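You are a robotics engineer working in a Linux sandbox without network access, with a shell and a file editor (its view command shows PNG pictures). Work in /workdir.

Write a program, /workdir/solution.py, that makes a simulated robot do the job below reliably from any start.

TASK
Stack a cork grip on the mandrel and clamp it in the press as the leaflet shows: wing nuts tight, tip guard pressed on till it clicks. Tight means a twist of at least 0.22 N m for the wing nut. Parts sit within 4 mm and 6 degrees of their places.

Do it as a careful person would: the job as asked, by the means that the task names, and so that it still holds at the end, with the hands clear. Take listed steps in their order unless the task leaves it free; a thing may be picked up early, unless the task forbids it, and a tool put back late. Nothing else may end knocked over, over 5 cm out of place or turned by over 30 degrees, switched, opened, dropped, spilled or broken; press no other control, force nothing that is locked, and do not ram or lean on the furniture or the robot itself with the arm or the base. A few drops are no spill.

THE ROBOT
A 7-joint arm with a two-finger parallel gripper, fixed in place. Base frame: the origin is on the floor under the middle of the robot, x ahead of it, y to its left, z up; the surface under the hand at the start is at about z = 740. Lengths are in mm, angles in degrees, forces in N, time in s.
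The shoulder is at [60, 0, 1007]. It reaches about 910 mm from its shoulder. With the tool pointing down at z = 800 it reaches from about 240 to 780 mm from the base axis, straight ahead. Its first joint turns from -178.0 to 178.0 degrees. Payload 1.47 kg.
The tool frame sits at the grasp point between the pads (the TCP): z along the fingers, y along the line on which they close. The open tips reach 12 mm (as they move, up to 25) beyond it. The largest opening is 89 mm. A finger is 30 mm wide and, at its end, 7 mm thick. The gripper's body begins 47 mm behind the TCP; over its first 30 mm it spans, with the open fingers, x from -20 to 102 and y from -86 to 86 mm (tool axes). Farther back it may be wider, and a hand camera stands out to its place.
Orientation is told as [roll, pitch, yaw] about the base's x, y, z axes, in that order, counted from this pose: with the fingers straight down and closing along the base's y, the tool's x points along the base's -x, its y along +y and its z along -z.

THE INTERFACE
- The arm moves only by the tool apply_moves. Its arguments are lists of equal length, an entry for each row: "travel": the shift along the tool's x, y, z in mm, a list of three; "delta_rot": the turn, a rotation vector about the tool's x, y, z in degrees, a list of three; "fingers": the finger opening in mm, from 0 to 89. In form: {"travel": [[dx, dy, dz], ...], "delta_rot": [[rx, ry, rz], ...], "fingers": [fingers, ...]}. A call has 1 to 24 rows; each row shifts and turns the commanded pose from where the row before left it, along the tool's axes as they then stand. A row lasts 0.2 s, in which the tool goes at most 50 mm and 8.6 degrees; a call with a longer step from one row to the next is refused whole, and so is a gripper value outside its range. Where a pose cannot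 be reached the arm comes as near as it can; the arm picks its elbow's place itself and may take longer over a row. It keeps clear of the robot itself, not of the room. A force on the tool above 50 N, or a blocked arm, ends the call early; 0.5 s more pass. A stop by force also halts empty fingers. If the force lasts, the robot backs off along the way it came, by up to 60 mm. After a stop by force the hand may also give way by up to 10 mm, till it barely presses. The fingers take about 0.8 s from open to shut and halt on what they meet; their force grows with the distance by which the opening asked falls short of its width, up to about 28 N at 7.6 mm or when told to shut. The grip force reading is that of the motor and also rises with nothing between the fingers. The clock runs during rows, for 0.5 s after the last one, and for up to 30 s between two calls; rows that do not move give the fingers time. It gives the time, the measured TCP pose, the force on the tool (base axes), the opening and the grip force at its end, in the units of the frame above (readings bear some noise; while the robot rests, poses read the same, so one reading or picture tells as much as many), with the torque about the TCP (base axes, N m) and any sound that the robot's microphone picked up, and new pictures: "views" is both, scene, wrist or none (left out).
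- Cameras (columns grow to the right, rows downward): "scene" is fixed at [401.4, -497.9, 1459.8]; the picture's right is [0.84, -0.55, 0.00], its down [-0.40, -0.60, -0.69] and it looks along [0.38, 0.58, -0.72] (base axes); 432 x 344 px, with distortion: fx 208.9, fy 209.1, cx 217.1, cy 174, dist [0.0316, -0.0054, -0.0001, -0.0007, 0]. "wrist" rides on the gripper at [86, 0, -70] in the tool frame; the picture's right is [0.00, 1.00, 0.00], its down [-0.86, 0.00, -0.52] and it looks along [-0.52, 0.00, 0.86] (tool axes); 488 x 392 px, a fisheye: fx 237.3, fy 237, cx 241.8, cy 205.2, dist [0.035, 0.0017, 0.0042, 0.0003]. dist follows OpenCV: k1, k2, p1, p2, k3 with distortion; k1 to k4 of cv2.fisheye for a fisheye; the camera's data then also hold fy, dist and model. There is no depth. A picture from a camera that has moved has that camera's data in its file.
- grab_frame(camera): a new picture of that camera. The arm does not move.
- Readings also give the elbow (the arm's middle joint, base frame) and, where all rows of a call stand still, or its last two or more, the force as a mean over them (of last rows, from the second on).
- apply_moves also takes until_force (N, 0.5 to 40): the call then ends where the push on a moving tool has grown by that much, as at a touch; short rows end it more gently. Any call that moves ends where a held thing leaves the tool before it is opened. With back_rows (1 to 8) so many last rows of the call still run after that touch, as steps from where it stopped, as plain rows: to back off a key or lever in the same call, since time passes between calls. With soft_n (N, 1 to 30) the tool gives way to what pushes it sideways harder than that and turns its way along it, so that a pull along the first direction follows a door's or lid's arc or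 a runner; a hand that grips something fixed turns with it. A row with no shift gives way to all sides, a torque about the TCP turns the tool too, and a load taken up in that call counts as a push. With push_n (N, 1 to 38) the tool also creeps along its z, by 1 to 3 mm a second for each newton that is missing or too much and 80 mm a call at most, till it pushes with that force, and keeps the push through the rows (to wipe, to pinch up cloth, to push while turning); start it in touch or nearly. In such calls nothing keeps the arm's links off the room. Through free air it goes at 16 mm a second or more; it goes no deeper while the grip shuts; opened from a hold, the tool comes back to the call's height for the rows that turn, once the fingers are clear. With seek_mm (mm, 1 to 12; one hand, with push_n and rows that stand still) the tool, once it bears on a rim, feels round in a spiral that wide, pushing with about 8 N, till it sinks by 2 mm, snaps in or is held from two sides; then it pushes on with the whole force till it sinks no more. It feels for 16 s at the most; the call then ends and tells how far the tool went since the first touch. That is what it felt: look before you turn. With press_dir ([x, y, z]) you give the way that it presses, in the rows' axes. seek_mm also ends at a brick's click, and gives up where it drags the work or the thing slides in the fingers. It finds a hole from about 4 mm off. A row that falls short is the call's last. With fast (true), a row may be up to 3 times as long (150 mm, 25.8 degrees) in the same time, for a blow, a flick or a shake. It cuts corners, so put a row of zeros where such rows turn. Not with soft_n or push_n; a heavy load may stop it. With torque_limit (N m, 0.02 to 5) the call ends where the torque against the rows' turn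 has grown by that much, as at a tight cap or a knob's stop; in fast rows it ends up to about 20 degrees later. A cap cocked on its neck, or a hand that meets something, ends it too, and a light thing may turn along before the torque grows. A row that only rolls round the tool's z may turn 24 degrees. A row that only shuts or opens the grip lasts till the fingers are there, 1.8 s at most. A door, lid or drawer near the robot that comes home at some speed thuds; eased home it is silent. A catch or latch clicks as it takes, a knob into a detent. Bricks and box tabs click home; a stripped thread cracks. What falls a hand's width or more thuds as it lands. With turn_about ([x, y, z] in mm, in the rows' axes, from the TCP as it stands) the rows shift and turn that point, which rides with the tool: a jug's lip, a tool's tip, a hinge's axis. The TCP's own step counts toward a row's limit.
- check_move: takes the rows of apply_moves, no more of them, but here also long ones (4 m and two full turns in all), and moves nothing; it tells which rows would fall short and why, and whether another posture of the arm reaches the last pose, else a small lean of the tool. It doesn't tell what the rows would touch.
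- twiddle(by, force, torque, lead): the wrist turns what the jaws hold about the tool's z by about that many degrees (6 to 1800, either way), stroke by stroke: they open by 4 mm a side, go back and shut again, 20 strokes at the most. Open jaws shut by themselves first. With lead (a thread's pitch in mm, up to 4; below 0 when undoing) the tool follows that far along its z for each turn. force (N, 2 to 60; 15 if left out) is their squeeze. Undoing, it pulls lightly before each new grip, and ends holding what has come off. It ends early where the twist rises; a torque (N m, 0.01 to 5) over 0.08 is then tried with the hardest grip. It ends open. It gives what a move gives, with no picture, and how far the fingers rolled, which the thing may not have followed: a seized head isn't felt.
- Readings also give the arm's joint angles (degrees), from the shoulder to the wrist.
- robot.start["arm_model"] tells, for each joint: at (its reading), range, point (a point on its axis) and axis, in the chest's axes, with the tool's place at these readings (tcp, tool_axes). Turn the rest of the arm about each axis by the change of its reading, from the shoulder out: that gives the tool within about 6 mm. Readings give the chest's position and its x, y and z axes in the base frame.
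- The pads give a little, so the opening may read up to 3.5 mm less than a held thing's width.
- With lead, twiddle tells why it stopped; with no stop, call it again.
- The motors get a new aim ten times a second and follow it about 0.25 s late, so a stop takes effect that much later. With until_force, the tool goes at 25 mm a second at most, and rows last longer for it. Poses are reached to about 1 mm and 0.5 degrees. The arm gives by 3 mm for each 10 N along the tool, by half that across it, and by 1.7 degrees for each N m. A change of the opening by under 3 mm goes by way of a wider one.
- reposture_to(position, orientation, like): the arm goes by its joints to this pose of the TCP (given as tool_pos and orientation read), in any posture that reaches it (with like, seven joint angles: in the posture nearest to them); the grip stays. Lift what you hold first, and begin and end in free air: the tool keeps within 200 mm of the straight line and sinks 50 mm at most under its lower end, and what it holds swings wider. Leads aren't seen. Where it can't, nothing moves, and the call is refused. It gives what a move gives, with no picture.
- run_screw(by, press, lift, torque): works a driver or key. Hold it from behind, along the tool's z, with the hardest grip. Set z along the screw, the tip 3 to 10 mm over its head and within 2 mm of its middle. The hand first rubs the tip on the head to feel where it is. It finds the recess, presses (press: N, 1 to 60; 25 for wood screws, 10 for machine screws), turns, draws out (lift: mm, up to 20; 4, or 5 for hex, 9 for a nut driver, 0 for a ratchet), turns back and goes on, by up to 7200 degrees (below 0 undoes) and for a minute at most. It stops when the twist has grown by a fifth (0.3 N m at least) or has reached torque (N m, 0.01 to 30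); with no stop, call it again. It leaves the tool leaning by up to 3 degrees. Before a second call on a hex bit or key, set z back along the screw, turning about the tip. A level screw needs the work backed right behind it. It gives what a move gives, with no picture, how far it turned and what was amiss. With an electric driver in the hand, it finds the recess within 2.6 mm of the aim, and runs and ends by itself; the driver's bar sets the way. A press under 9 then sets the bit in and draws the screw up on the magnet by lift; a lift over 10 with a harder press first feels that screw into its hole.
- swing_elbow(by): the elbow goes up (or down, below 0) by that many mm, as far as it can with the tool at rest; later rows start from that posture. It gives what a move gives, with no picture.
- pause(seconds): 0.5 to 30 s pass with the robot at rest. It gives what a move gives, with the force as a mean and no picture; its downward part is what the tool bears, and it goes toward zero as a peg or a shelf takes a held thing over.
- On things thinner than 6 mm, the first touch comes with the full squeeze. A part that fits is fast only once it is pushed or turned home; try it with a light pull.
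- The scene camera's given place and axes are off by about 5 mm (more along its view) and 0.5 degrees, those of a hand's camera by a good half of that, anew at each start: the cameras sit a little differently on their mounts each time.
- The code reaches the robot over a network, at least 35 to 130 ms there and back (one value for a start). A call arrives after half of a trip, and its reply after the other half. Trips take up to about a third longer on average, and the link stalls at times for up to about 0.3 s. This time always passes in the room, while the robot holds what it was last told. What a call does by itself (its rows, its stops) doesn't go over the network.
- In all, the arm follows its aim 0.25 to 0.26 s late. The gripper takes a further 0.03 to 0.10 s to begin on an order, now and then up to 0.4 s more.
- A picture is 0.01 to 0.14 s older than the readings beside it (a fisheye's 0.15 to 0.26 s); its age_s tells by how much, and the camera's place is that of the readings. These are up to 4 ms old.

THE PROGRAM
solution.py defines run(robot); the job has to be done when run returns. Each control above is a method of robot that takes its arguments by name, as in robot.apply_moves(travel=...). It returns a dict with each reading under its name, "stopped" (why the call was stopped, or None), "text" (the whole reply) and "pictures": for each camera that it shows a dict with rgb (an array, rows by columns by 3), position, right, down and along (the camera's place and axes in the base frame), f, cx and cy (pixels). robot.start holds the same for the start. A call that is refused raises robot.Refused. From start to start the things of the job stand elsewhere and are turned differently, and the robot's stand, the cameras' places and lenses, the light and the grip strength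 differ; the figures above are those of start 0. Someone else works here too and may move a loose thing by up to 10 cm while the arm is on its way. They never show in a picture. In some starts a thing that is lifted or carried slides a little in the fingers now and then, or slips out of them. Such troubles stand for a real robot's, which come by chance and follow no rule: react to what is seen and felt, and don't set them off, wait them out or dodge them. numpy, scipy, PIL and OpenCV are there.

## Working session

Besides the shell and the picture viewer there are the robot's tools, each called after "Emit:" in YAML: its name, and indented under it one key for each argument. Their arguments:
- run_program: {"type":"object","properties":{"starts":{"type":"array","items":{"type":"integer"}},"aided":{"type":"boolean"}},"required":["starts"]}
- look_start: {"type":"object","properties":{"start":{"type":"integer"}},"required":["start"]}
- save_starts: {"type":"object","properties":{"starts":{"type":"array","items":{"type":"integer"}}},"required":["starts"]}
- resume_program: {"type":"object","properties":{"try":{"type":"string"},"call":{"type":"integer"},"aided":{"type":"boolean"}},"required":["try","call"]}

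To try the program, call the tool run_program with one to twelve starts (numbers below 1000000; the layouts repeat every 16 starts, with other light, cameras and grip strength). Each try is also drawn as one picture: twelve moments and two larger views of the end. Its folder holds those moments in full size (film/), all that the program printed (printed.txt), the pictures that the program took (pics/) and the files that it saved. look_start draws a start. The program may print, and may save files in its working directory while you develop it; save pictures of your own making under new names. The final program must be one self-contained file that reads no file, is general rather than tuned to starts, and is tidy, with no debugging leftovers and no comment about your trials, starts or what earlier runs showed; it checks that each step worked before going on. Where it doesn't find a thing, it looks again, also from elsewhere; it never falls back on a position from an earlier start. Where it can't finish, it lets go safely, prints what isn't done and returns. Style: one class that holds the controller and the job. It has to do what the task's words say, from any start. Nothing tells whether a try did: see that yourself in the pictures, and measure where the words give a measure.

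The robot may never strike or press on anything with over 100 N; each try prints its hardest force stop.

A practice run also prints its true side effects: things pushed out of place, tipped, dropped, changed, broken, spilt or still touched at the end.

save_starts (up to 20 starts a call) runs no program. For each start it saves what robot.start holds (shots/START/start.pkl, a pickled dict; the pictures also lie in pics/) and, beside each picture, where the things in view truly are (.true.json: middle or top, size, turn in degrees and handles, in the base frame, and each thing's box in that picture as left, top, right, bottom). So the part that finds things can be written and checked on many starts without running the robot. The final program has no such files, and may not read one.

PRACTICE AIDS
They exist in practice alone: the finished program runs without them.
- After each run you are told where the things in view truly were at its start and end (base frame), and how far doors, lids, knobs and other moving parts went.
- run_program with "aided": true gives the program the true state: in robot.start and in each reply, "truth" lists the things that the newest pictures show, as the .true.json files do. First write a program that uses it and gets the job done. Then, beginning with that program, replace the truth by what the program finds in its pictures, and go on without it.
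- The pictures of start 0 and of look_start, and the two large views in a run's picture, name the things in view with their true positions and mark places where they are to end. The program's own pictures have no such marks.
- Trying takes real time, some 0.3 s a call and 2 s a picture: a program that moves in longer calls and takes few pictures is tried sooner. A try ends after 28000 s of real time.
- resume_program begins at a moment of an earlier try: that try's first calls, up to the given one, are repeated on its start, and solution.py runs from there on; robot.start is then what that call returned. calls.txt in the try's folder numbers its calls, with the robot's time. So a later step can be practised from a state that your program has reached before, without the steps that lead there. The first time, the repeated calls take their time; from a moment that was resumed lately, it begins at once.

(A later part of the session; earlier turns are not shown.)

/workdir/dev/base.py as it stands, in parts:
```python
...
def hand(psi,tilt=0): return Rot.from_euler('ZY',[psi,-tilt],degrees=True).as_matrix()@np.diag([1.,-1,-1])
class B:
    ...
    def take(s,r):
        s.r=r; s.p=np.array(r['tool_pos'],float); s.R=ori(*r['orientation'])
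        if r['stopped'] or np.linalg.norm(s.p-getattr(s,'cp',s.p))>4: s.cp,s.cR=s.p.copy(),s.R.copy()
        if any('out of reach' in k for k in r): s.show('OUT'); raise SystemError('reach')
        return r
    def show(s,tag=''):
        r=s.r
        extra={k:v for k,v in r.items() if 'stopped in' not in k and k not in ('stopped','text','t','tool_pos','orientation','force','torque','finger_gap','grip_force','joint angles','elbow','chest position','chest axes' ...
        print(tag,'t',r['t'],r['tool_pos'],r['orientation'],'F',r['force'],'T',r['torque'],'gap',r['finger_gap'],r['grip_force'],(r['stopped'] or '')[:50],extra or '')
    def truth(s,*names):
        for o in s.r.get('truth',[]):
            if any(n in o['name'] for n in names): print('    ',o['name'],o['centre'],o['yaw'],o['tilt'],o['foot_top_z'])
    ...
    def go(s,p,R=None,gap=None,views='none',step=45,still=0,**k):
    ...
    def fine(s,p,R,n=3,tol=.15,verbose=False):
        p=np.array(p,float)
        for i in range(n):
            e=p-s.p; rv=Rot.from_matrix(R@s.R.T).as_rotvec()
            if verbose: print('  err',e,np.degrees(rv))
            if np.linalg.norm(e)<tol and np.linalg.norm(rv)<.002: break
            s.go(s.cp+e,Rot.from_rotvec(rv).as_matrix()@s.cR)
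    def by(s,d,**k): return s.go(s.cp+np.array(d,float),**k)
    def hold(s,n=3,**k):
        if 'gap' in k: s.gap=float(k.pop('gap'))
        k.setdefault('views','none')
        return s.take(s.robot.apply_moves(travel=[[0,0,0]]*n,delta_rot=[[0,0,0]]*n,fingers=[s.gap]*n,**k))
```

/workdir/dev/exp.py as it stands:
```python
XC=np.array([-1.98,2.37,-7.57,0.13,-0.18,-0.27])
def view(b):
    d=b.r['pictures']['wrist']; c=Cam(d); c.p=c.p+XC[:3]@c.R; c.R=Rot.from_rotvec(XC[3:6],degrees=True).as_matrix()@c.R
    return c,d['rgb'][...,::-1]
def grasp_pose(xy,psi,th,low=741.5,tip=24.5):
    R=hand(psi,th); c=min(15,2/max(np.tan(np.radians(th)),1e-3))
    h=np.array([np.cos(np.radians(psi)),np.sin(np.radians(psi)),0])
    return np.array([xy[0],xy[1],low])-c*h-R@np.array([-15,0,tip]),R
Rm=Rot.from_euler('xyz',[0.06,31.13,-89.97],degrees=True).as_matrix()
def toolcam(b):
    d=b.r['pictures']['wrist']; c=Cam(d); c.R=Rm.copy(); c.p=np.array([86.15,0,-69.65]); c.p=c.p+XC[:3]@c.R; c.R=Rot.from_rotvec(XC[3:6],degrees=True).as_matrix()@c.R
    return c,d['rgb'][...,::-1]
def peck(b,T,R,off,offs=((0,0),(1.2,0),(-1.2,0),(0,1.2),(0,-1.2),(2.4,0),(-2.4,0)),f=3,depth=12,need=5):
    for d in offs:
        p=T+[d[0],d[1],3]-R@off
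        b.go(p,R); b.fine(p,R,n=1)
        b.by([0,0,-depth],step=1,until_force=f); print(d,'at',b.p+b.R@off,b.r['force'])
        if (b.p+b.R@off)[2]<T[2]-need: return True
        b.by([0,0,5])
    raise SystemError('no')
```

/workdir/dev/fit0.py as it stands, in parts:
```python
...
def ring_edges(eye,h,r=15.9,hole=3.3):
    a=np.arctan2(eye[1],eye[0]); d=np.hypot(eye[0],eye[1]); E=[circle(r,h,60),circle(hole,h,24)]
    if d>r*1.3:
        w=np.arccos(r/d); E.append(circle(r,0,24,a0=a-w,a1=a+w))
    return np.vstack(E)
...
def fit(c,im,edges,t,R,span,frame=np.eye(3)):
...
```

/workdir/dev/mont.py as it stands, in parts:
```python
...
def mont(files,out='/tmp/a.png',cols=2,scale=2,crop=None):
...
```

```bash
cd /workdir; cat dev/fit0.py dev/band.py dev/ba0.py dev/mont.py; sed -n '/^def run/,$p' solution.py
```

```text
def circle(r,z,n,c=(0,0),a0=0,a1=2*np.pi):
    a=a0+(np.arange(n)+.5)*(a1-a0)/n
    return np.stack([c[0]+r*np.cos(a),c[1]+r*np.sin(a),np.full(n,z),-np.sin(a),np.cos(a),0*a],1)
def line(p,q,n):
    p,q=np.array(p,float),np.array(q,float); t=(np.arange(n)[:,None]+.5)/n
    return np.hstack([p+t*(q-p),np.tile((q-p)/np.linalg.norm(q-p),(n,1))])
def ring_edges(eye,h,r=15.9,hole=3.3):
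    a=np.arctan2(eye[1],eye[0]); d=np.hypot(eye[0],eye[1]); E=[circle(r,h,60),circle(hole,h,24)]
    if d>r*1.3:
        w=np.arccos(r/d); E.append(circle(r,0,24,a0=a-w,a1=a+w))
    return np.vstack(E)
def sample(img,uv):
    return cv2.remap(img,uv.reshape(-1,uv.shape[-2],2).astype(np.float32),None,cv2.INTER_CUBIC,borderMode=cv2.BORDER_REPLICATE)
def fit(c,im,edges,t,R,span,frame=np.eye(3)):
    L=cv2.GaussianBlur(np.sqrt(im.astype(np.float32)+4),(0,0),.5)
    span=np.array(span,float); rng=np.random.default_rng(0)
    E=edges(R.T@(c.p-t)); P=E[:,:3]@R.T+t
    tg=c.proj(P+.1*E[:,3:]@R.T)-c.proj(P); n=np.stack([-tg[:,1],tg[:,0]],1)/np.linalg.norm(tg,axis=1,keepdims=True)
    def score(X,d):
        Rk=Rot.from_rotvec(X[:,3:]@frame.T,degrees=True).as_matrix()@R
        uv=c.proj(np.einsum('kij,nj->kni',Rk,E[:,:3])+(t+X[:,:3]@frame.T)[:,None])
        g=np.linalg.norm(sample(L,uv+n*d)-sample(L,uv-n*d),axis=-1)
        return np.sqrt(g+.1).mean(1)
    X=rng.uniform(-1,1,(1500,6))*span
    for i in range(9):
        s=score(X,1.5 if i<2 else .9); o=np.argsort(-s)[:25]; best=X[o]
        X=np.vstack([best,rng.multivariate_normal(best[:12].mean(0),np.cov(best.T)*1.3+np.diag((span*.004)**2),250)])
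    x=best[:10].mean(0)
    return t+frame@x[:3],Rot.from_rotvec(frame@x[3:],degrees=True).as_matrix()@R,s.max(),x
def draw(c,im,edges,t,R,k=5,size=45,gain=1.6):
    E=edges(R.T@(c.p-t)); uv=c.proj(E[:,:3]@R.T+t); m=np.round((uv.min(0)+uv.max(0))/2).astype(int)
    w=cv2.getRectSubPix(np.ascontiguousarray(im),(2*size+1,2*size+1),(float(m[0]),float(m[1])))
    w=cv2.resize(cv2.convertScaleAbs(w,alpha=gain),None,fx=k,fy=k,interpolation=cv2.INTER_CUBIC)
    for p in (uv-m+size+.5)*k-.5: cv2.circle(w,(int(p[0]*8),int(p[1]*8)),8,(0,255,0),-1,cv2.LINE_AA,3)
    return w
def band(c,im,xy,z=948.7):
    uv=c.proj([xy[0],xy[1],z]); x,y=int(uv[0]),int(uv[1]); s=13
    w=im[y-s:y+s+1,x-s:x+s+1].astype(float)+4
    o=np.log(w[...,2]/w[...,1]); m=np.clip(o-(o.max()*.6),0,None)
    Y,X=np.mgrid[y-s:y+s+1,x-s:x+s+1]
    uv=np.array([(X*m).sum(),(Y*m).sum()])/m.sum()
    p=c.hit(uv,z); d=p-c.p; d[2]=0; d/=np.linalg.norm(d)
    return p+d*2.5
from cam import *
from scipy.optimize import least_squares
from scipy.spatial.transform import Rotation as Rot
import copy
np.set_printoptions(precision=2,suppress=True)
D='../runs/004_start0/pics/%03d_wrist'
V={i:load(D%i) for i in (9,10,11,15,16,20,24,28,32)}
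pts={'hole':[603,30,760],'p1':[497,28,752.7],'p2':[606,233,752.7],'p3':[766,159,752.7],'l1':[444,-3,765.4],'l2':[689,83,765.4],'g':[721,-28,752.7],'r':[418,-94,752.7],'b0':[521,-184,755],'b1':[521+58.7,-184+12.5,755],'b2':[521-58.7,-184-12.5,755]}
def adj(c,x):
    c=copy.copy(c); c.p=c.p+x[:3]@c.R; c.R=Rot.from_rotvec(x[3:6],degrees=True).as_matrix()@c.R
    if len(x)>6: c.f=c.f*(1+x[6]/100)
    return c
def dark(im,uv,r):
    g=im[...,1:].astype(float).max(-1)
    x,y=int(round(uv[0])),int(round(uv[1])); s=int(r*1.2+4)
    if x<s+12 or y<s+12 or x>487-s-12 or y>391-s-12: return None
    gb=cv2.GaussianBlur(g,(0,0),r*.5)-cv2.GaussianBlur(g,(0,0),r*1.3)
    w=gb[y-s:y+s+1,x-s:x+s+1]; j,i=np.unravel_index(w.argmin(),w.shape); c=np.array([x-s+i,y-s+j],float)
    Y,X=np.mgrid[:392,:488]
    for _ in range(4):
        d=np.hypot(X-c[0],Y-c[1]); bg=np.median(g[(d>r+1.5)&(d<r+3)]); lo=g[d<r].min()
        if lo>bg*.7: return None
        m=d<r+2; wt=np.clip((bg-g[m])/(bg-lo)-.25,0,.5); c=np.array([X[m]@wt,Y[m]@wt])/wt.sum()
    return c
x=np.zeros(7); names=list(pts); P=np.array([pts[n] for n in names],float)
for it in range(3):
    obs=[]
    for i,(c,im) in V.items():
        a=adj(c,x)
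        for k in range(len(P)):
            uv=a.proj(P[k]); r=3.5*237/np.linalg.norm(P[k]-a.p)
            if uv[1]>240 and it==0 or uv[1]>330: continue
            o=dark(im,uv,r)
            if o is not None and np.linalg.norm(o-uv)<(7 if it==0 else 2): obs.append((i,k,o))
    def res(v):
        Q=v[7:].reshape(-1,3); A={i:adj(V[i][0],v[:7]) for i in V}
        return np.concatenate([A[i].proj(Q[k])-o for i,k,o in obs]+[v[:3]/30,v[3:6]/3,v[6:7]/3,(Q-P).ravel()/100])
    s=least_squares(res,np.r_[x,P.ravel()],loss='soft_l1',f_scale=.3); x=s.x[:7]; P=s.x[7:].reshape(-1,3)
    r=s.fun[:2*len(obs)].reshape(-1,2); print(len(obs),x,np.median(np.linalg.norm(r,axis=1)))
for k,n in enumerate(names): print(n,P[k],pts[n],sum(o[1]==k for o in obs))
for i in V: print(i,r[[o[0]==i for o in obs]].mean(0),r[[o[0]==i for o in obs]].std(0))
A={i:adj(V[i][0],x) for i in V}
def T(l):
    pr=[(A[i],np.array(uv)) for i,uv in l]; p=tri(pr); return p,[a.proj(p)-uv for a,uv in pr]
f=lambda x,y,ox,oy,s=1.7:((x-ox)/s-.5+.5/s,(y-oy)/s-.5+.5/s)
print('postL',T([(9,f(273,366,0,0)),(10,f(1057,301,830,0)),(11,f(422,1143,0,666)),(15,f(1234,881,830,666))]))
print('postR',T([(9,f(558,365,0,0)),(10,f(1436,299,830,0)),(11,f(426,885,0,666)),(15,f(1238,1143,830,666))]))
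np.save('/tmp/x0.npy',x)
# ortho of base top
ims=[]
for i,z in ((10,P[0,2]),(11,P[0,2]),(32,755),(24,752.7)):
    cx,cy={10:(603,30),11:(603,30),32:(521,-184),24:(606,200)}[i]
    a,b=np.meshgrid(np.arange(-125,125,.25),np.arange(-45,45,.25))
    if i==32: Q=np.stack([cx+a*np.cos(.21)+b*np.sin(.21),cy+a*np.sin(.21)-b*np.cos(.21),z+0*a],-1)
    else: Q=np.stack([cx+b,cy+a,z+0*a],-1)
    w=cv2.remap(V[i][1],A[i].proj(Q).astype(np.float32),None,cv2.INTER_CUBIC)
    w[::40,::4]=(0,255,0); w[::4,20::40]=(0,255,0)
    ims.append(w)
cv2.imwrite('/tmp/a.png',np.vstack(ims))
import cv2,sys,numpy as np
def mont(files,out='/tmp/a.png',cols=2,scale=2,crop=None):
    ims=[]
    for f in files:
        im=cv2.imread(f) if isinstance(f,str) else f
        if crop: im=im[crop[1]:crop[3],crop[0]:crop[2]]
        im=cv2.resize(im,None,fx=scale,fy=scale,interpolation=cv2.INTER_CUBIC)
        if isinstance(f,str): cv2.putText(im,f.split('/')[-1][:-4],(5,18),0,.6,(0,255,255),1)
        ims.append(im)
    h=max(i.shape[0] for i in ims);w=max(i.shape[1] for i in ims)
    ims=[cv2.copyMakeBorder(i,0,h-i.shape[0],0,w-i.shape[1],0) for i in ims]
    while len(ims)%cols: ims.append(np.zeros_like(ims[0]))
    cv2.imwrite(out,np.vstack([np.hstack(ims[i:i+cols]) for i in range(0,len(ims),cols)]))
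def run(robot):
    t0=time.time()
    b=B(robot,0.)
    T=np.array([600.2,29.8,955.]); top=765+12.7*9
    first=True
    for xy,psi,th,h,name in [((766.8,158.2),-40,20,12.7,'plain'),((643,-374.5),-30,0,12.7,'red'),((676.4,348.3),27,5,12.7,'black')]:
        if not first:
            g,R=grasp_pose(xy,psi,th,741.5)
            up=g+[0,0,225]; r=np.hypot(up[0]-60,up[1]); 
            if r>640: up[:2]=[60+(up[0]-60)*640/r,up[1]*640/r]
            b.go(up,R,gap=44); b.go(g+[0,0,45],R)
            b.go(g,R,until_force=6); b.fine(g,R,n=1)
            b.hold(1,gap=0); b.show('closed')
            off=b.R.T@(np.array([*xy,740])-b.p); off[1]=0; print(off)
            b.by([0,0,35]); b.go(up,R)
        else: off=np.array([-10.7,0,25.])
        first=False; R=hand(0,th)
        b.go(T+[0,0,30]-R@off,R,views='wrist',still=2)
        off,_,_,x=fit(*toolcam(b),lambda e:ring_edges(e,h,15.5),off,R.T,[4,1,4,0,5,0]); print('hand',off,x)
        peck(b,T,R,off)
        b.by([0,0,max(top+.5,955-42-h)-(b.p+b.R@off)[2]],step=4,until_force=4); b.show('   down');  print('    ring',b.p+b.R@off)
        b.hold(1,gap=42); b.show('open'); top+=h
        b.go([b.cp[0],b.cp[1],1000])
    R=hand(0)
    b.go([560,30,995],R,views='both',still=2); b.truth('ring','mandrel')
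    g,R=grasp_pose((520.8,-184.8),11.7,0,742)
    b.go(g+[0,0,225],R,gap=54); b.go(g+[0,0,60],R,views='wrist',still=2); b.truth('bar'); b.go(g,R,until_force=6); b.fine(g,R,n=1)
    b.hold(1,gap=0); b.show('closed'); off=b.R.T@(np.array([520.8,-184.8,740])-b.p); off[1]=0; print(off)
    b.by([0,0,35],views='wrist',still=2); b.go(g+[0,0,240],R); R=hand(-90)
    b.go(T+[0,0,20]-R@off,R,views='wrist',still=2); b.show(); b.truth('bar')
    peck(b,T,R,off)
    b.hold(views='wrist'); b.truth('bar','mandrel')
    p=np.array([600.0,29.9,945])-R@off
    b.go(p,R); b.fine(p,R,n=2); 
    b.by([0,0,-32],step=1.5,until_force=4,views='wrist'); b.show('   down');  print('    bar',b.p+b.R@off); b.truth('bar','mandrel')
    print(time.time()-t0)
```

```bash
cd /workdir; cat > /tmp/r.py <<'EOF'
def where(b,name):
    return [o for o in b.r.get('truth',[]) if name in o['name']]
def run(robot):
    t0=time.time()
    b=B(robot,0.)
    T=np.array([600.2,29.8,955.]); top=765+12.7*9
    b.go([b.cp[0],b.cp[1],1000],gap=44)
    for xy,psi,th,h,name in [((766.8,158.2),-40,20,12.7,'plain'),((643,-374.5),-30,0,12.7,'red'),((676.4,348.3),27,5,12.7,'black')]:
        g,R=grasp_pose(xy,psi,th,741.5)
        up=g+[0,0,225]; r=np.hypot(up[0]-60,up[1]); 
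        if r>640: up[:2]=[60+(up[0]-60)*640/r,up[1]*640/r]
        b.go(up,R,gap=44); b.go(g+[0,0,45],R,views='wrist',still=2)
        o=min(where(b,'ring'),key=lambda o:np.hypot(*(np.array(o['centre'][:2])-xy))); print(o); xy=o['centre'][:2]
        g,R=grasp_pose(xy,psi,th,741.5); b.go(g+[0,0,30],R)
        b.go(g,R,until_force=6); b.fine(g,R,n=1)
        b.hold(1,gap=0); b.show('closed')
        off=b.R.T@(np.array([*xy,740])-b.p); off[1]=0; print(off)
        b.by([0,0,35]); b.go(up,R)
        R=hand(0,th)
        b.go(T+[0,0,30]-R@off,R,views='wrist',still=2)
        off,_,_,x=fit(*toolcam(b),lambda e:ring_edges(e,h,15.5),off,R.T,[4,1,4,0,5,0]); print('hand',off,x)
        peck(b,T,R,off)
        b.by([0,0,max(top+.5,955-42-h)-(b.p+b.R@off)[2]],step=4,until_force=4); b.show('   down');  print('    ring',b.p+b.R@off)
        b.hold(1,gap=42); b.show('open'); top+=h
        b.go([b.cp[0],b.cp[1],1000])
    R=hand(0)
    b.go([560,30,995],R,views='both',still=2); b.truth('ring','mandrel')
    g,R=grasp_pose((520.8,-184.8),11.7,0,742)
    b.go(g+[0,0,225],R,gap=54); b.go(g+[0,0,60],R,views='wrist',still=2); b.truth('bar')
    print(time.time()-t0)
EOF
cat dev/cam.py dev/base.py dev/exp.py dev/fit0.py /tmp/r.py > solution.py; tail -5 runs/009_start0/calls.txt; cat runs/011_start0/printed.txt | head -40
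```

```text
284 394.5 s apply_moves
285 395.3 s apply_moves
286 396.0 s apply_moves
287 397.5 s apply_moves
288 398.3 s apply_moves
hand [-11.05   0.22  22.52] [-0.35  0.22 -2.48  0.    1.61  0.  ]
(0, 0) at [601.48  29.69 957.56] [-0.2, -0.2, 0.3]
(1.2, 0) at [601.49  29.56 957.77] [0.8, 0.0, 2.1]
(-1.2, 0) at [599.73  30.35 957.06] [-0.2, -0.9, 0.8]
(0, 1.2) at [601.52  30.28 957.36] [0.7, -0.1, 1.2]
(0, -1.2) at [599.92  28.78 957.26] [0.2, -0.4, 1.3]
(2.4, 0) at [603.02  30.59 957.86] [0.6, -0.4, 1.8]
(-2.4, 0) at [598.12  29.06 956.36] [0.2, 0.6, 0.4]
Traceback (most recent call last):
  File "solution.py", line 171, in run
    peck(b,T,R,off)
    ~~~~^^^^^^^^^^^
  File "solution.py", line 151, in peck
    raise SystemError('no')
SystemError: no
```

Emit:
resume_program:
  try: "runs/009_start0"
  call: 240
  aided: true

```text
start 0: the program ran to its end; ended at 445 s after 81 calls; force stops 0; side effects: none; picture: runs/012_start0/film.png
truly, at the start (base frame, mm): steel mandrel middle [731.0, 198.0, 851.0], turned 90.0 degrees; black cork ring middle [664.0, 267.0, 746.0], turned -89.0 degrees; red cork ring middle [643.0, -374.0, 746.0], turned -79.0 degrees; plain cork ring middle [766.0, 159.0, 746.0], turned 92.0 degrees; plain cork ring middle [497.0, 28.0, 746.0], turned -106.0 degrees; long cork ring middle [689.0, 83.0, 753.0], turned 4.0 degrees; green cork ring middle [721.0, -28.0, 746.0], turned 134.0 degrees; long cork ring middle [444.0, -3.0, 753.0], turned -173.0 degrees; plain cork ring middle [606.0, 233.0, 746.0], turned -105.0 degrees; red cork ring middle [418.0, -94.0, 746.0], turned -139.0 degrees; black cork ring middle [676.0, 349.0, 746.0], turned 50.0 degrees; press bar middle [521.0, -184.0, 747.0],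 turned 12.0 degrees; wing nut middle [508.0, 160.0, 750.0], turned 52.0 degrees; wing nut middle [730.0, -289.0, 750.0], turned 12.0 degrees; tip guard middle [306.0, -232.0, 749.0], turned 137.0 degrees
truly, at the end (base frame, mm): black cork ring middle [600.0, 30.0, 771.0], turned -53.0 degrees; red cork ring middle [600.0, 30.0, 784.0], turned -83.0 degrees; black cork ring middle [600.0, 30.0, 910.0], turned 21.0 degrees; press bar middle [521.0, -184.0, 747.0], turned 12.0 degrees; wing nut middle [730.0, -289.0, 750.0], turned 12.0 degrees; tip guard middle [306.0, -232.0, 749.0], turned 137.0 degrees; cork grip leaflet middle [869.0, -254.0, 873.0], turned -91.0 degrees
0.2] [0.2, 20.2, -179.9] F [-0.5, 0.4, 0.2] T [0.02, -0.03, -0.01] gap 42.0 0.1  {'mean force': [-0.04, 0.11, -0.05]}
{'name': 'red cork ring', 'centre': [643.0, -374.0, 746.0], 'size': [32.0, 32.0, 13.0], 'yaw': -79.0, 'tilt': 0, 'foot_top_z': [740.0, 753.0]}
closed t 366.6 [643.2, -374.1, 765.3] [0.1, 0.1, 149.7] F [0.3, -0.4, 0.6] T [0.02, -0.01, 0.03] gap 31.3 28.4  {'mean force': [-0.1, -0.04, 0.02]}
[-0.27  0.   25.3 ]
hand [-2.34  0.02 26.34] [-2.07  0.02  1.04  0.   -2.05  0.  ]
(0, 0) at [600.3   28.42 953.85] [0.3, -0.4, 0.7]
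(1.2, 0) at [601.36  29.64 953.76] [-0.3, -0.7, -0.1]
(-1.2, 0) at [600.16  29.54 953.96] [-0.6, -0.4, 0.1]
(0, 1.2) at [600.45  31.32 953.85] [0.8, -0.4, 0.1]
(0, -1.2) at [600.62  28.34 953.87] [0.0, -0.1, 0.1]
(2.4, 0) at [603.56  29.82 953.96] [-0.5, 0.6, 0.3]
(-2.4, 0) at [596.47  29.74 946.57] [0.9, 0.1, -1.1]
   down t 405.4 [599.7, 29.6, 925.9] [0.1, -0.2, 179.9] F [-0.4, -0.1, 0.3] T [0.01, -0.01, 0.0] gap 30.8 27.5  
    ring [597.27  29.54 899.57]
open t 406.8 [599.6, 29.3, 925.9] [0.1, -0.2, 179.9] F [-0.7, -0.3, 0.3] T [-0.04, -0.03, -0.02] gap 42.0 0.1  {'mean force': [0.13, 0.06, -0.03]}
{'name': 'black cork ring', 'centre': [676.0, 349.0, 746.0], 'size': [32.0, 32.0, 13.0], 'yaw': 50.0, 'tilt': 0, 'foot_top_z': [740.0, 753.0]}
closed t 416.3 [674.9, 348.6, 768.8] [0.0, 5.0, -152.9] F [-0.6, 0.5, 0.0] T [-0.02, 0.0, -0.02] gap 31.5 27.4  {'mean force': [0.14, -0.06, 0.02]}
[-1.35  0.   28.79]
hand [-2.5   0.   29.39] [-1.14  0.    0.6  -0.   -1.95  0.  ]
(0, 0) at [601.18  31.05 953.9 ] [-0.6, -0.1, 0.3]
(1.2, 0) at [601.08  30.65 954.  ] [-0.2, 0.7, -0.1]
(-1.2, 0) at [598.78  29.65 945.9 ] [-0.4, 0.2, -0.8]
   down t 439.0 [600.0, 29.2, 934.6] [-0.1, 5.0, -180.0] F [0.6, 0.7, -0.1] T [-0.01, 0.0, 0.0] gap 31.5 27.6  
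    ring [600.08  29.25 905.1 ]
open t 439.9 [600.0, 29.2, 934.5] [-0.1, 5.0, -180.0] F [0.5, -0.7, 0.2] T [-0.02, 0.02, -0.02] gap 41.3 0.1  {'mean force': [0.06, -0.01, -0.38]}
     steel mandrel [600.0, 30.0, 849.0] 91.0 0 [743.0, 955.0]
     red cork ring [600.0, 30.0, 897.0] -42.0 0 [891.0, 904.0]
     plain cork ring [600.0, 30.0, 885.0] 143.0 0 [879.0, 891.0]
     long cork ring [600.0, 30.0, 866.0] 12.0 0 [853.0, 879.0]
     green cork ring [600.0, 30.0, 847.0] 43.0 0 [841.0, 853.0]
     long cork ring [600.0, 30.0, 828.0] -167.0 0 [815.0, 841.0]
     black cork ring [600.0, 30.0, 910.0] 21.0 0 [904.0, 917.0]
     press bar [521.0, -184.0, 747.0] 12.0 0 [740.0, 755.0]
175.69789004325867
```

```bash
cd /workdir; tail -2 runs/012_start0/calls.txt; cat > /tmp/r.py <<'EOF'
def where(b,name):
    return [o for o in b.r.get('truth',[]) if name in o['name']]
def run(robot):
    t0=time.time()
    b=B(robot,54.)
    T=np.array([600.2,29.8,955.]); top=765+12.7*9
    g,R=grasp_pose((520.8,-184.5),11.7,0,742)
    b.go(g,R,until_force=6); b.fine(g,R,n=1)
    b.hold(1,gap=0); b.show('closed'); off=b.R.T@(np.array([520.8,-184.5,740])-b.p); off[1]=0; print(off)
    b.by([0,0,35],views='wrist',still=2); b.go(g+[0,0,240],R); R=hand(-90)
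    b.go(T+[0,0,20]-R@off,R,views='wrist',still=2); b.show(); b.truth('bar')
    peck(b,T,R,off)
    b.hold(views='wrist'); b.truth('bar','mandrel')
    p=np.array([600.0,29.9,945])-R@off
    b.go(p,R); b.fine(p,R,n=2); 
    b.by([0,0,-32],step=1.5,until_force=4,views='wrist'); b.show('   down');  print('    bar',b.p+b.R@off); b.truth('bar','mandrel')
    print(time.time()-t0)
EOF
cat dev/cam.py dev/base.py dev/exp.py dev/fit0.py /tmp/r.py > solution.py
```

```text
320 443.6 s apply_moves
321 445.3 s apply_moves
```

Emit:
resume_program:
  try: "runs/012_start0"
  call: 321
  aided: true

```text
start 0: the program ran to its end; ended at 470 s after 14 calls; force stops 0; side effects: grip bar is still touched; picture: runs/013_start0/film.png
truly, at the start (base frame, mm): steel mandrel middle [731.0, 198.0, 851.0], turned 90.0 degrees; black cork ring middle [664.0, 267.0, 746.0], turned -89.0 degrees; red cork ring middle [643.0, -374.0, 746.0], turned -79.0 degrees; plain cork ring middle [766.0, 159.0, 746.0], turned 92.0 degrees; plain cork ring middle [497.0, 28.0, 746.0], turned -106.0 degrees; long cork ring middle [689.0, 83.0, 753.0], turned 4.0 degrees; green cork ring middle [721.0, -28.0, 746.0], turned 134.0 degrees; long cork ring middle [444.0, -3.0, 753.0], turned -173.0 degrees; plain cork ring middle [606.0, 233.0, 746.0], turned -105.0 degrees; red cork ring middle [418.0, -94.0, 746.0], turned -139.0 degrees; black cork ring middle [676.0, 349.0, 746.0], turned 50.0 degrees; press bar middle [521.0, -184.0, 747.0], turned 12.0 degrees; wing nut middle [508.0, 160.0, 750.0], turned 52.0 degrees; wing nut middle [730.0, -289.0, 750.0], turned 12.0 degrees; tip guard middle [306.0, -232.0, 749.0], turned 137.0 degrees
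truly, at the end (base frame, mm): steel mandrel middle [600.0, 30.0, 849.0], turned 90.0 degrees; long cork ring middle [600.0, 30.0, 866.0], turned 11.0 degrees; long cork ring middle [600.0, 30.0, 828.0], turned -167.0 degrees; press bar middle [600.0, 30.0, 924.0], turned -90.0 degrees; wing nut middle [508.0, 160.0, 750.0], turned 52.0 degrees; wing nut middle [730.0, -289.0, 750.0], turned 12.0 degrees; tip guard middle [306.0, -232.0, 749.0], turned 137.0 degrees; cork grip leaflet middle [869.0, -254.0, 873.0], turned -91.0 degrees
closed t 450.3 [520.9, -184.6, 765.6] [-0.2, -0.5, -168.4] F [0.0, 0.7, 0.9] T [0.02, -0.02, 0.02] gap 39.9 27.6  {'mean force': [-0.26, 0.02, 0.1]}
[ 0.15  0.   25.6 ]
 t 456.7 [602.0, 28.9, 1000.7] [0.0, -0.3, 89.9] F [-0.8, 0.4, 0.1] T [0.0, -0.02, -0.02] gap 39.9 27.3  {'mean force': [0.15, 0.18, -0.53]}
     press bar [602.0, 29.0, 983.0] -90.0 0 [975.0, 990.0]
(0, 0) at [599.57  30.41 943.6 ] [0.3, -0.4, -1.3]
     steel mandrel [600.0, 30.0, 849.0] 90.0 0 [743.0, 955.0]
     press bar [600.0, 31.0, 951.0] -90.0 1 [943.0, 960.0]
   down t 469.5 [600.2, 30.0, 942.5] [-0.1, 0.4, 89.9] F [0.0, -1.1, 0.0] T [0.03, 0.01, 0.0] gap 39.9 28.0 stopped in row 22: the force on the tool changed b 
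    bar [600.24  29.68 916.9 ]
     steel mandrel [600.0, 30.0, 849.0] 90.0 0 [743.0, 955.0]
     press bar [600.0, 30.0, 924.0] -90.0 1 [915.0, 933.0]
57.798948526382446
```

```bash
cd /workdir; ls runs/013_start0/pics; cd dev; python -c "
from mont import *
import glob
mont(sorted(glob.glob('../runs/013_start0/pics/*wrist.png'))[-4:],cols=2,scale=1.6)"
```

```text
369_wrist.json
369_wrist.png
373_wrist.json
373_wrist.png
375_wrist.json
375_wrist.png
380_wrist.json
380_wrist.png
384_wrist.json
384_wrist.png
```

View /tmp/a.png

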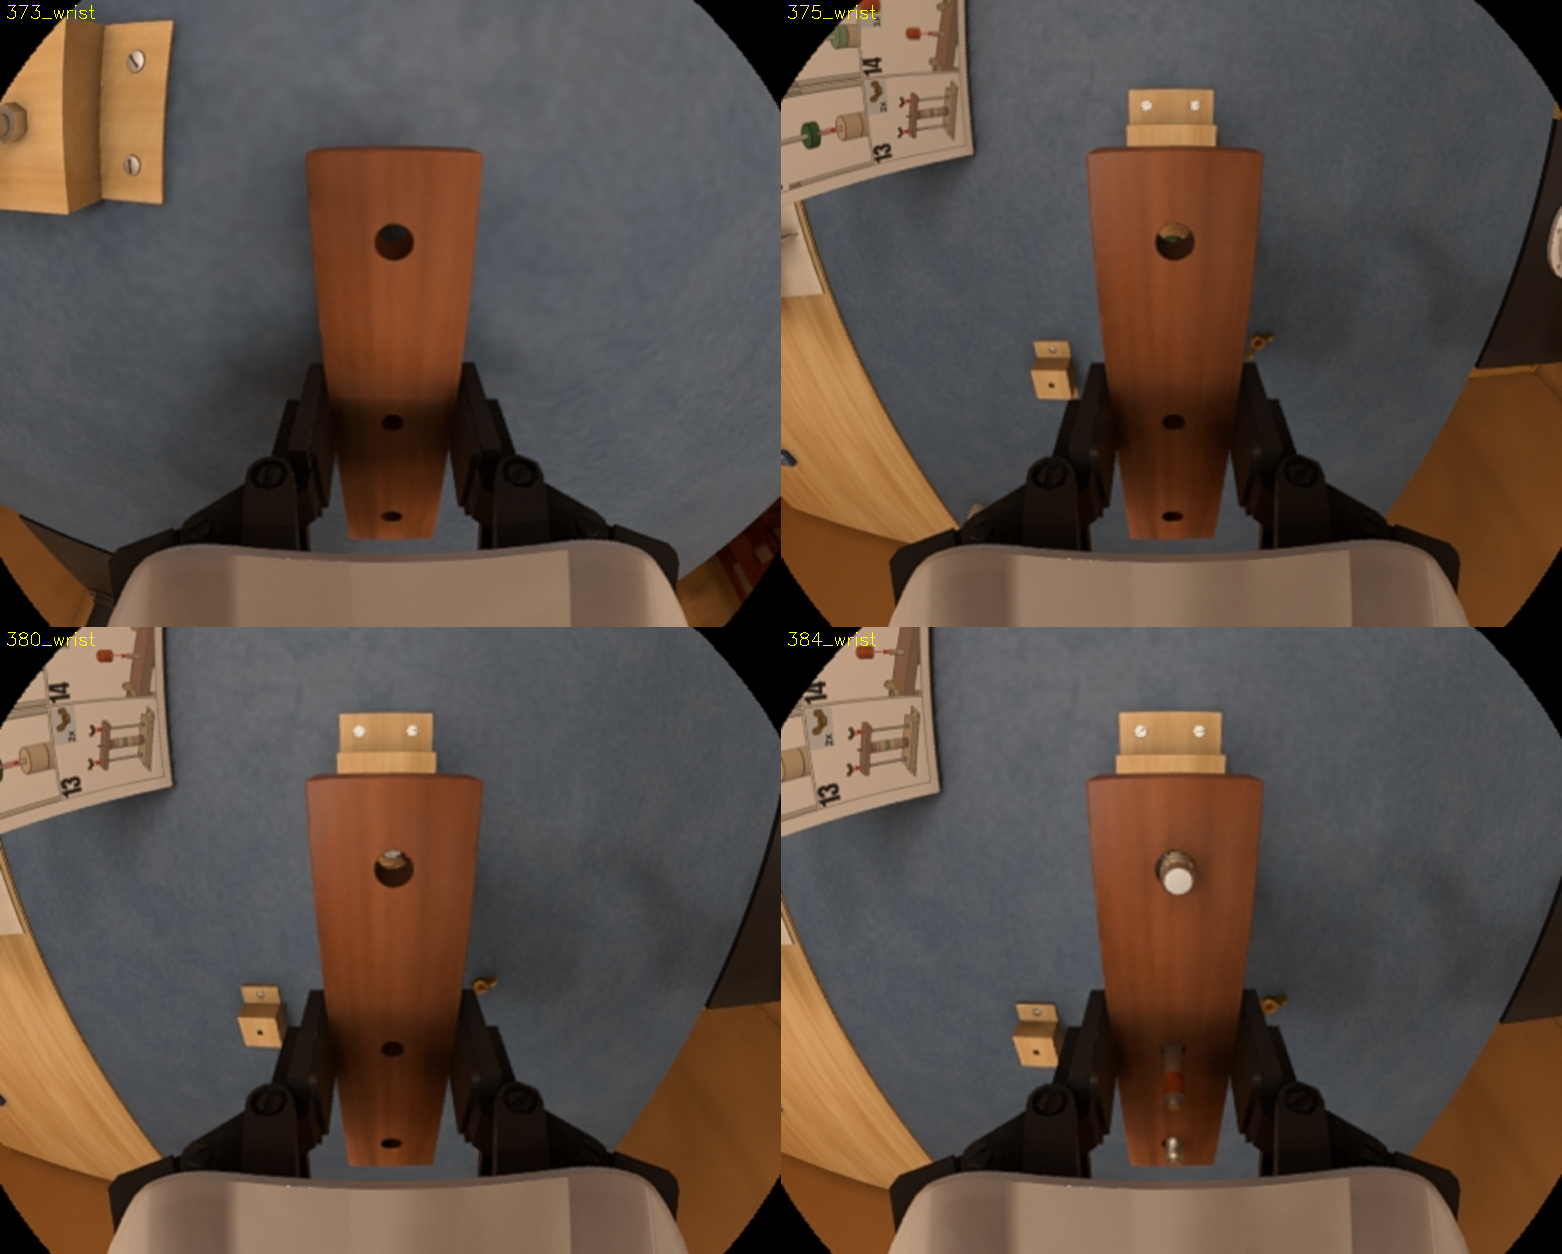

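```bash
cd /workdir; tail -1 runs/013_start0/calls.txt; cat > /tmp/r.py <<'EOF'
def where(b,name):
    return [o for o in b.r.get('truth',[]) if name in o['name']]
def run(robot):
    t0=time.time()
    b=B(robot,0.)
    b.hold(1,gap=52); b.by([0,0,55],views='wrist',still=2); b.truth('bar','mandrel','nut')
    g,R=grasp_pose((508,159.5),52,0,741.5)
    b.go(g+[0,0,230],R,gap=30); b.go(g+[0,0,80],R,views='wrist',still=2); b.truth('nut');  b.go(g+[0,0,40],R,views='wrist',still=2)
    b.go(g,R,until_force=6); b.fine(g,R,n=1)
    b.hold(1,gap=0); b.show('closed'); off=b.R.T@(np.array([508,159.5,740])-b.p); off[1]=0; print(off)
    b.by([0,0,35],views='wrist',still=2); b.truth('nut'); b.go(g+[0,0,225],R); R=hand(-90)
    T=np.array([600.3,89.7,941.5])
    b.go(T+[0,0,25]-R@off,R,views='wrist',still=2); b.show(); b.truth('nut')
    p=T+[0,0,4]-R@off; b.go(p,R); b.fine(p,R,n=1)
    b.by([0,0,-12],step=1,until_force=4,views='wrist'); b.show('touch'); print(b.p+b.R@off); b.truth('nut')
    print(time.time()-t0)
EOF
cat dev/cam.py dev/base.py dev/exp.py dev/fit0.py /tmp/r.py > solution.py
```

```text
335 469.5 s apply_moves
```

Emit:
resume_program:
  try: "runs/013_start0"
  call: 335
  aided: true

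```text
start 0: the program ran to its end; ended at 494 s after 14 calls; force stops 0; side effects: grip nut is still touched; picture: runs/014_start0/film.png
truly, at the start (base frame, mm): steel mandrel middle [731.0, 198.0, 851.0], turned 90.0 degrees; black cork ring middle [664.0, 267.0, 746.0], turned -89.0 degrees; red cork ring middle [643.0, -374.0, 746.0], turned -79.0 degrees; plain cork ring middle [766.0, 159.0, 746.0], turned 92.0 degrees; plain cork ring middle [497.0, 28.0, 746.0], turned -106.0 degrees; long cork ring middle [689.0, 83.0, 753.0], turned 4.0 degrees; green cork ring middle [721.0, -28.0, 746.0], turned 134.0 degrees; long cork ring middle [444.0, -3.0, 753.0], turned -173.0 degrees; plain cork ring middle [606.0, 233.0, 746.0], turned -105.0 degrees; red cork ring middle [418.0, -94.0, 746.0], turned -139.0 degrees; black cork ring middle [676.0, 349.0, 746.0], turned 50.0 degrees; press bar middle [521.0, -184.0, 747.0], turned 12.0 degrees; wing nut middle [508.0, 160.0, 750.0], turned 52.0 degrees; wing nut middle [730.0, -289.0, 750.0], turned 12.0 degrees; tip guard middle [306.0, -232.0, 749.0], turned 137.0 degrees
truly, at the end (base frame, mm): steel mandrel middle [600.0, 30.0, 849.0], turned 90.0 degrees; long cork ring middle [600.0, 30.0, 866.0], turned 11.0 degrees; long cork ring middle [600.0, 30.0, 828.0], turned -167.0 degrees; press bar middle [600.0, 30.0, 924.0], turned -90.0 degrees; wing nut middle [600.0, 90.0, 950.0], turned -94.0 degrees; wing nut middle [730.0, -289.0, 750.0], turned 12.0 degrees; tip guard middle [306.0, -232.0, 749.0], turned 137.0 degrees
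     steel mandrel [600.0, 30.0, 849.0] 90.0 0 [743.0, 955.0]
     press bar [600.0, 30.0, 924.0] -90.0 0 [916.0, 931.0]
     wing nut [508.0, 160.0, 750.0] 52.0 0 [740.0, 760.0]
     wing nut [730.0, -289.0, 750.0] 12.0 0 [740.0, 760.0]
     wing nut [508.0, 160.0, 750.0] 52.0 0 [740.0, 760.0]
     wing nut [730.0, -289.0, 750.0] 12.0 0 [740.0, 760.0]
closed t 483.0 [508.3, 159.8, 766.4] [-0.1, -0.1, -128.3] F [0.1, -0.3, -0.7] T [-0.03, 0.01, -0.04] gap 16.0 27.5  {'mean force': [-0.23, 0.07, 0.21]}
[-0.38  0.   26.4 ]
     wing nut [509.0, 161.0, 786.0] 52.0 0 [776.0, 796.0]
     wing nut [730.0, -289.0, 750.0] 12.0 0 [740.0, 760.0]
 t 490.4 [600.1, 89.8, 992.0] [0.2, -0.2, 90.2] F [0.1, 0.4, -0.3] T [-0.01, -0.02, 0.01] gap 16.0 27.7  {'mean force': [-0.09, -0.16, -0.45]}
     wing nut [600.0, 90.0, 976.0] -89.0 0 [966.0, 986.0]
     wing nut [730.0, -289.0, 750.0] 12.0 0 [740.0, 760.0]
touch t 493.9 [599.9, 89.5, 965.9] [-0.2, 0.0, 89.8] F [-0.1, -0.2, -0.1] T [0.03, 0.07, 0.05] gap 16.0 27.9 stopped in row 7: the force on the tool changed by 
[599.99  89.87 939.5 ]
     wing nut [600.0, 90.0, 950.0] -94.0 0 [940.0, 960.0]
     wing nut [730.0, -289.0, 750.0] 12.0 0 [740.0, 760.0]
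24.37837529182434
```

```bash
cd /workdir; tail -1 runs/014_start0/calls.txt; ls runs/014_start0/pics; cd dev; python -c "
from mont import *
import glob
mont(sorted(glob.glob('../runs/014_start0/pics/*wrist.png'))[-6:],cols=3,scale=2.2,crop=(120,130,360,360))"
```

```text
349 493.9 s apply_moves
385_wrist.json
385_wrist.png
388_wrist.json
388_wrist.png
390_wrist.json
390_wrist.png
391_wrist.json
391_wrist.png
395_wrist.json
395_wrist.png
397_wrist.json
397_wrist.png
400_wrist.json
400_wrist.png
```

View /tmp/a.png

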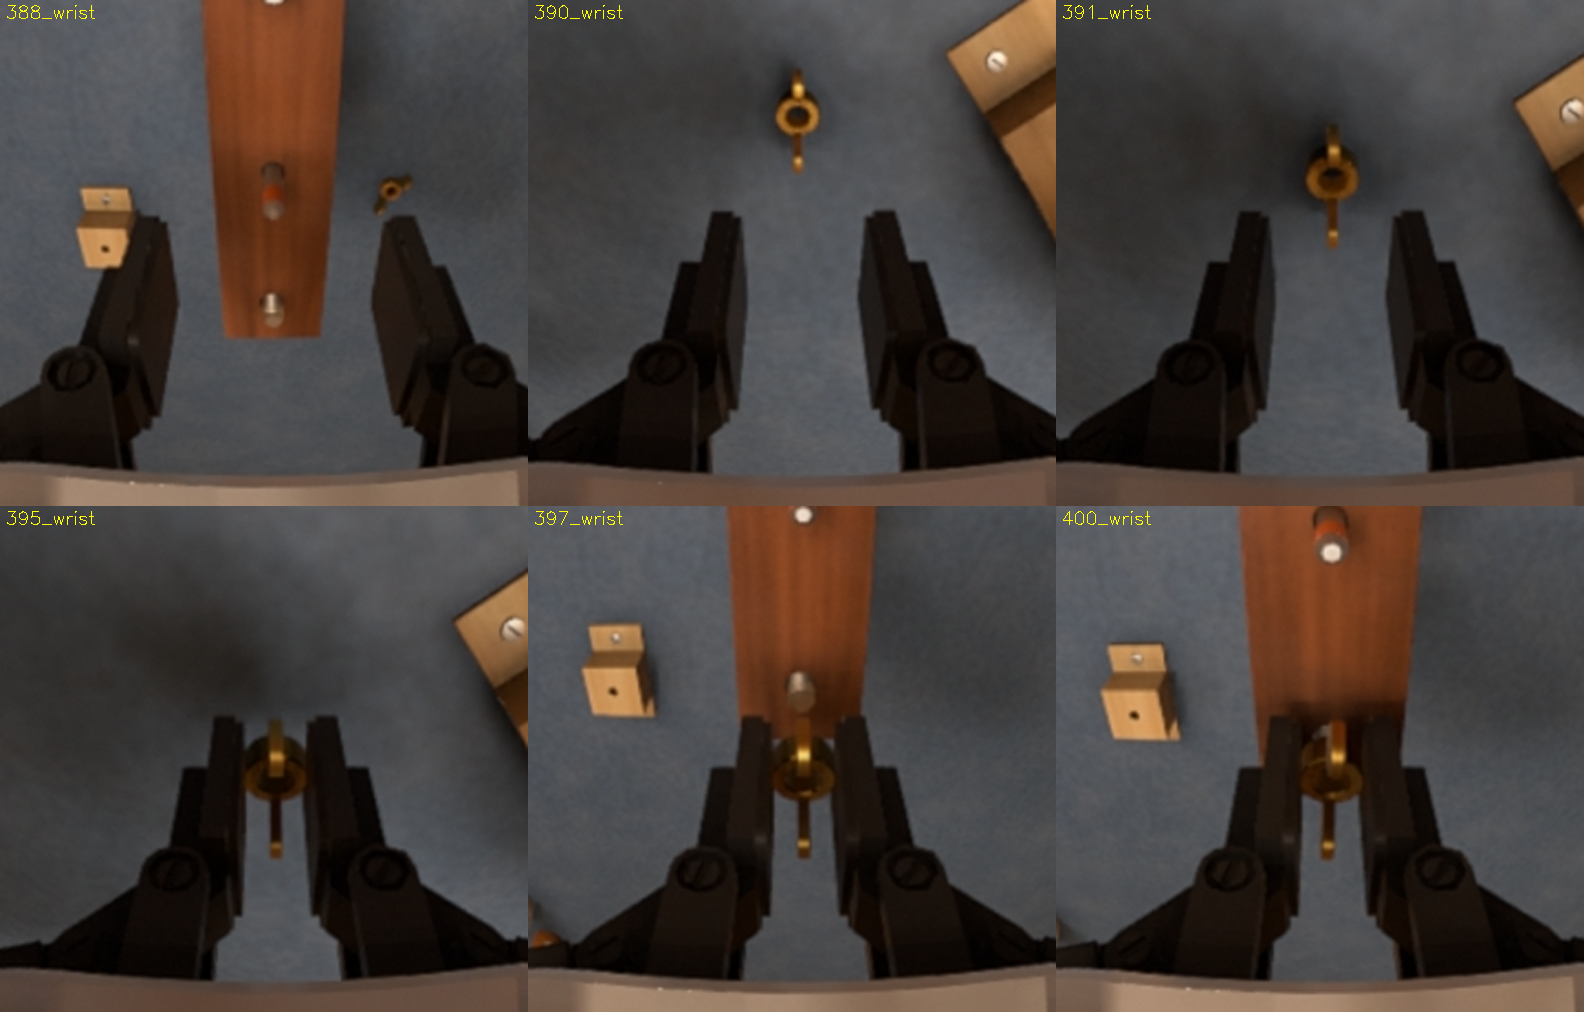

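```bash
cd /workdir; cat > /tmp/r.py <<'EOF'
def turn(b,deg,dz,step=20,**k):
    n=int(np.ceil(abs(deg)/step))
    cp=b.cp+[0,0,-dz]; cR=b.cR@Rot.from_rotvec([0,0,deg],degrees=True).as_matrix()
    b.cp,b.cR=cp,cR
    b.take(b.robot.apply_moves(travel=[[0,0,dz/n]]*n,delta_rot=[[0,0,deg/n]]*n,fingers=[b.gap]*n,views=k.pop('views','none'),**k))
def run(robot):
    t0=time.time()
    b=B(robot,0.)
    b.by([0,0,-1.2]); b.show('push')
    turn(b,65,.25,step=12,torque_limit=.15,views='wrist'); b.show('turned'); b.truth('nut'); print(b.r['joint angles'], b.r['text'][-400:])
    for i in range(14):
        b.hold(1,gap=46); 
        turn(b,-180,0,step=23)
        b.hold(1,gap=0); b.show('closed')
        turn(b,180,.625,step=12,torque_limit=.15,views='wrist'); b.show('turned'); b.truth('nut','bar')
        if b.r['stopped']: print(b.r['stopped']); break
    b.hold(4); b.show()
    print(time.time()-t0)
EOF
cat dev/cam.py dev/base.py dev/exp.py dev/fit0.py /tmp/r.py > solution.py
```

```text
(no output)
```

Emit:
resume_program:
  try: "runs/014_start0"
  call: 349
  aided: true

```text
start 0: the program ran to its end; ended at 619 s after 59 calls; force stops 0; side effects: grip nut is still touched; picture: runs/015_start0/film.png
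truly, at the start (base frame, mm): steel mandrel middle [731.0, 198.0, 851.0], turned 90.0 degrees; black cork ring middle [664.0, 267.0, 746.0], turned -89.0 degrees; red cork ring middle [643.0, -374.0, 746.0], turned -79.0 degrees; plain cork ring middle [766.0, 159.0, 746.0], turned 92.0 degrees; plain cork ring middle [497.0, 28.0, 746.0], turned -106.0 degrees; long cork ring middle [689.0, 83.0, 753.0], turned 4.0 degrees; green cork ring middle [721.0, -28.0, 746.0], turned 134.0 degrees; long cork ring middle [444.0, -3.0, 753.0], turned -173.0 degrees; plain cork ring middle [606.0, 233.0, 746.0], turned -105.0 degrees; red cork ring middle [418.0, -94.0, 746.0], turned -139.0 degrees; black cork ring middle [676.0, 349.0, 746.0], turned 50.0 degrees; press bar middle [521.0, -184.0, 747.0], turned 12.0 degrees; wing nut middle [508.0, 160.0, 750.0], turned 52.0 degrees; wing nut middle [730.0, -289.0, 750.0], turned 12.0 degrees; tip guard middle [306.0, -232.0, 749.0], turned 137.0 degrees
truly, at the end (base frame, mm): steel mandrel middle [600.0, 30.0, 849.0], turned 90.0 degrees; black cork ring middle [600.0, 30.0, 771.0], turned -53.0 degrees; red cork ring middle [600.0, 30.0, 898.0], turned -43.0 degrees; plain cork ring middle [600.0, 30.0, 886.0], turned 137.0 degrees; plain cork ring middle [600.0, 30.0, 797.0], turned -4.0 degrees; long cork ring middle [600.0, 30.0, 867.0], turned 12.0 degrees; green cork ring middle [600.0, 30.0, 847.0], turned 44.0 degrees; long cork ring middle [600.0, 30.0, 828.0], turned -166.0 degrees; plain cork ring middle [600.0, 30.0, 809.0], turned -106.0 degrees; red cork ring middle [600.0, 30.0, 784.0], turned -83.0 degrees; black cork ring middle [600.0, 30.0, 911.0], turned 21.0 degrees; press bar middle [600.0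, 30.0, 925.0], turned -89.0 degrees; wing nut middle [600.0, 90.0, 941.0], turned -155.0 degrees; wing nut middle [730.0, -289.0, 750.0], turned 12.0 degrees; tip guard middle [306.0, -232.0, 749.0], turned 137.0 degrees
16.0 28.2  
     press bar [600.0, 30.0, 924.0] -90.0 0 [916.0, 931.0]
     wing nut [600.0, 90.0, 944.0] 20.0 0 [934.0, 954.0]
     wing nut [730.0, -289.0, 750.0] 12.0 0 [740.0, 760.0]
closed t 577.8 [599.0, 89.9, 964.8] [0.0, 0.1, -154.8] F [-0.5, 2.2, -0.5] T [0.02, 0.02, 0.03] gap 15.8 27.6  {'mean force': [-0.65, 1.06, 0.38]}
turned t 581.4 [600.6, 90.8, 964.2] [-0.1, -0.5, 24.8] F [3.3, 4.3, 0.5] T [0.01, -0.12, 0.0] gap 15.8 27.4  
     press bar [600.0, 30.0, 924.0] -90.0 0 [916.0, 931.0]
     wing nut [600.0, 90.0, 943.0] -161.0 0 [933.0, 953.0]
     wing nut [730.0, -289.0, 750.0] 12.0 0 [740.0, 760.0]
closed t 586.2 [599.4, 89.9, 964.9] [0.0, 0.1, -155.0] F [-0.2, 2.1, -0.9] T [0.03, 0.01, 0.01] gap 15.9 28.6  {'mean force': [-0.53, 1.0, 0.25]}
turned t 589.8 [599.8, 90.2, 967.7] [-0.1, -0.1, 25.1] F [-2.1, 2.1, 4.5] T [0.02, 0.08, 0.04] gap 3.1 25.2  
     press bar [600.0, 30.0, 924.0] -90.0 0 [916.0, 931.0]
     wing nut [600.0, 90.0, 942.0] 25.0 0 [932.0, 952.0]
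     wing nut [730.0, -289.0, 750.0] 12.0 0 [740.0, 760.0]
closed t 594.7 [600.2, 90.3, 967.9] [0.1, 0.3, -155.1] F [-0.4, 1.4, 4.6] T [0.03, -0.04, 0.0] gap 3.1 25.4  {'mean force': [-0.47, 1.2, 2.29]}
turned t 598.2 [599.7, 90.0, 967.1] [0.0, -0.1, 24.9] F [-2.0, 2.1, 3.8] T [0.01, 0.08, 0.02] gap 3.1 25.3  
     press bar [600.0, 30.0, 924.0] -90.0 0 [916.0, 931.0]
     wing nut [600.0, 90.0, 942.0] -155.0 0 [932.0, 952.0]
     wing nut [730.0, -289.0, 750.0] 12.0 0 [740.0, 760.0]
closed t 603.3 [599.5, 90.3, 966.5] [0.2, 0.2, -155.1] F [-1.4, 0.8, 3.2] T [0.06, -0.01, 0.0] gap 3.1 25.5  {'mean force': [-0.55, 1.0, 1.62]}
turned t 607.7 [599.9, 90.5, 966.2] [-0.1, -0.3, 24.7] F [2.8, 2.5, 0.7] T [0.03, 0.06, 0.01] gap 3.1 25.7  
     press bar [600.0, 31.0, 925.0] -89.0 1 [915.0, 934.0]
     wing nut [600.0, 90.0, 941.0] 25.0 0 [931.0, 951.0]
     wing nut [730.0, -289.0, 750.0] 12.0 0 [740.0, 760.0]
closed t 612.9 [599.4, 90.0, 966.2] [0.0, 0.2, -154.9] F [-0.7, 2.1, 1.5] T [0.05, 0.04, -0.03] gap 2.9 24.6  {'mean force': [-0.89, 1.06, 1.54]}
turned t 618.0 [600.3, 90.6, 966.3] [0.0, -0.2, 25.2] F [-0.3, 3.3, 1.1] T [0.13, -0.07, 0.01] gap 2.9 25.3  
     press bar [600.0, 30.0, 925.0] -89.0 2 [914.0, 936.0]
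     wing nut [600.0, 90.0, 941.0] -155.0 0 [931.0, 951.0]
     wing nut [730.0, -289.0, 750.0] 12.0 0 [740.0, 760.0]
 t 619.4 [600.3, 90.6, 966.3] [0.0, -0.2, 25.2] F [0.9, 4.4, -0.1] T [0.11, -0.13, 0.02] gap 2.9 24.7  {'mean force': [0.41, 3.83, 1.56]}
153.75333094596863
```

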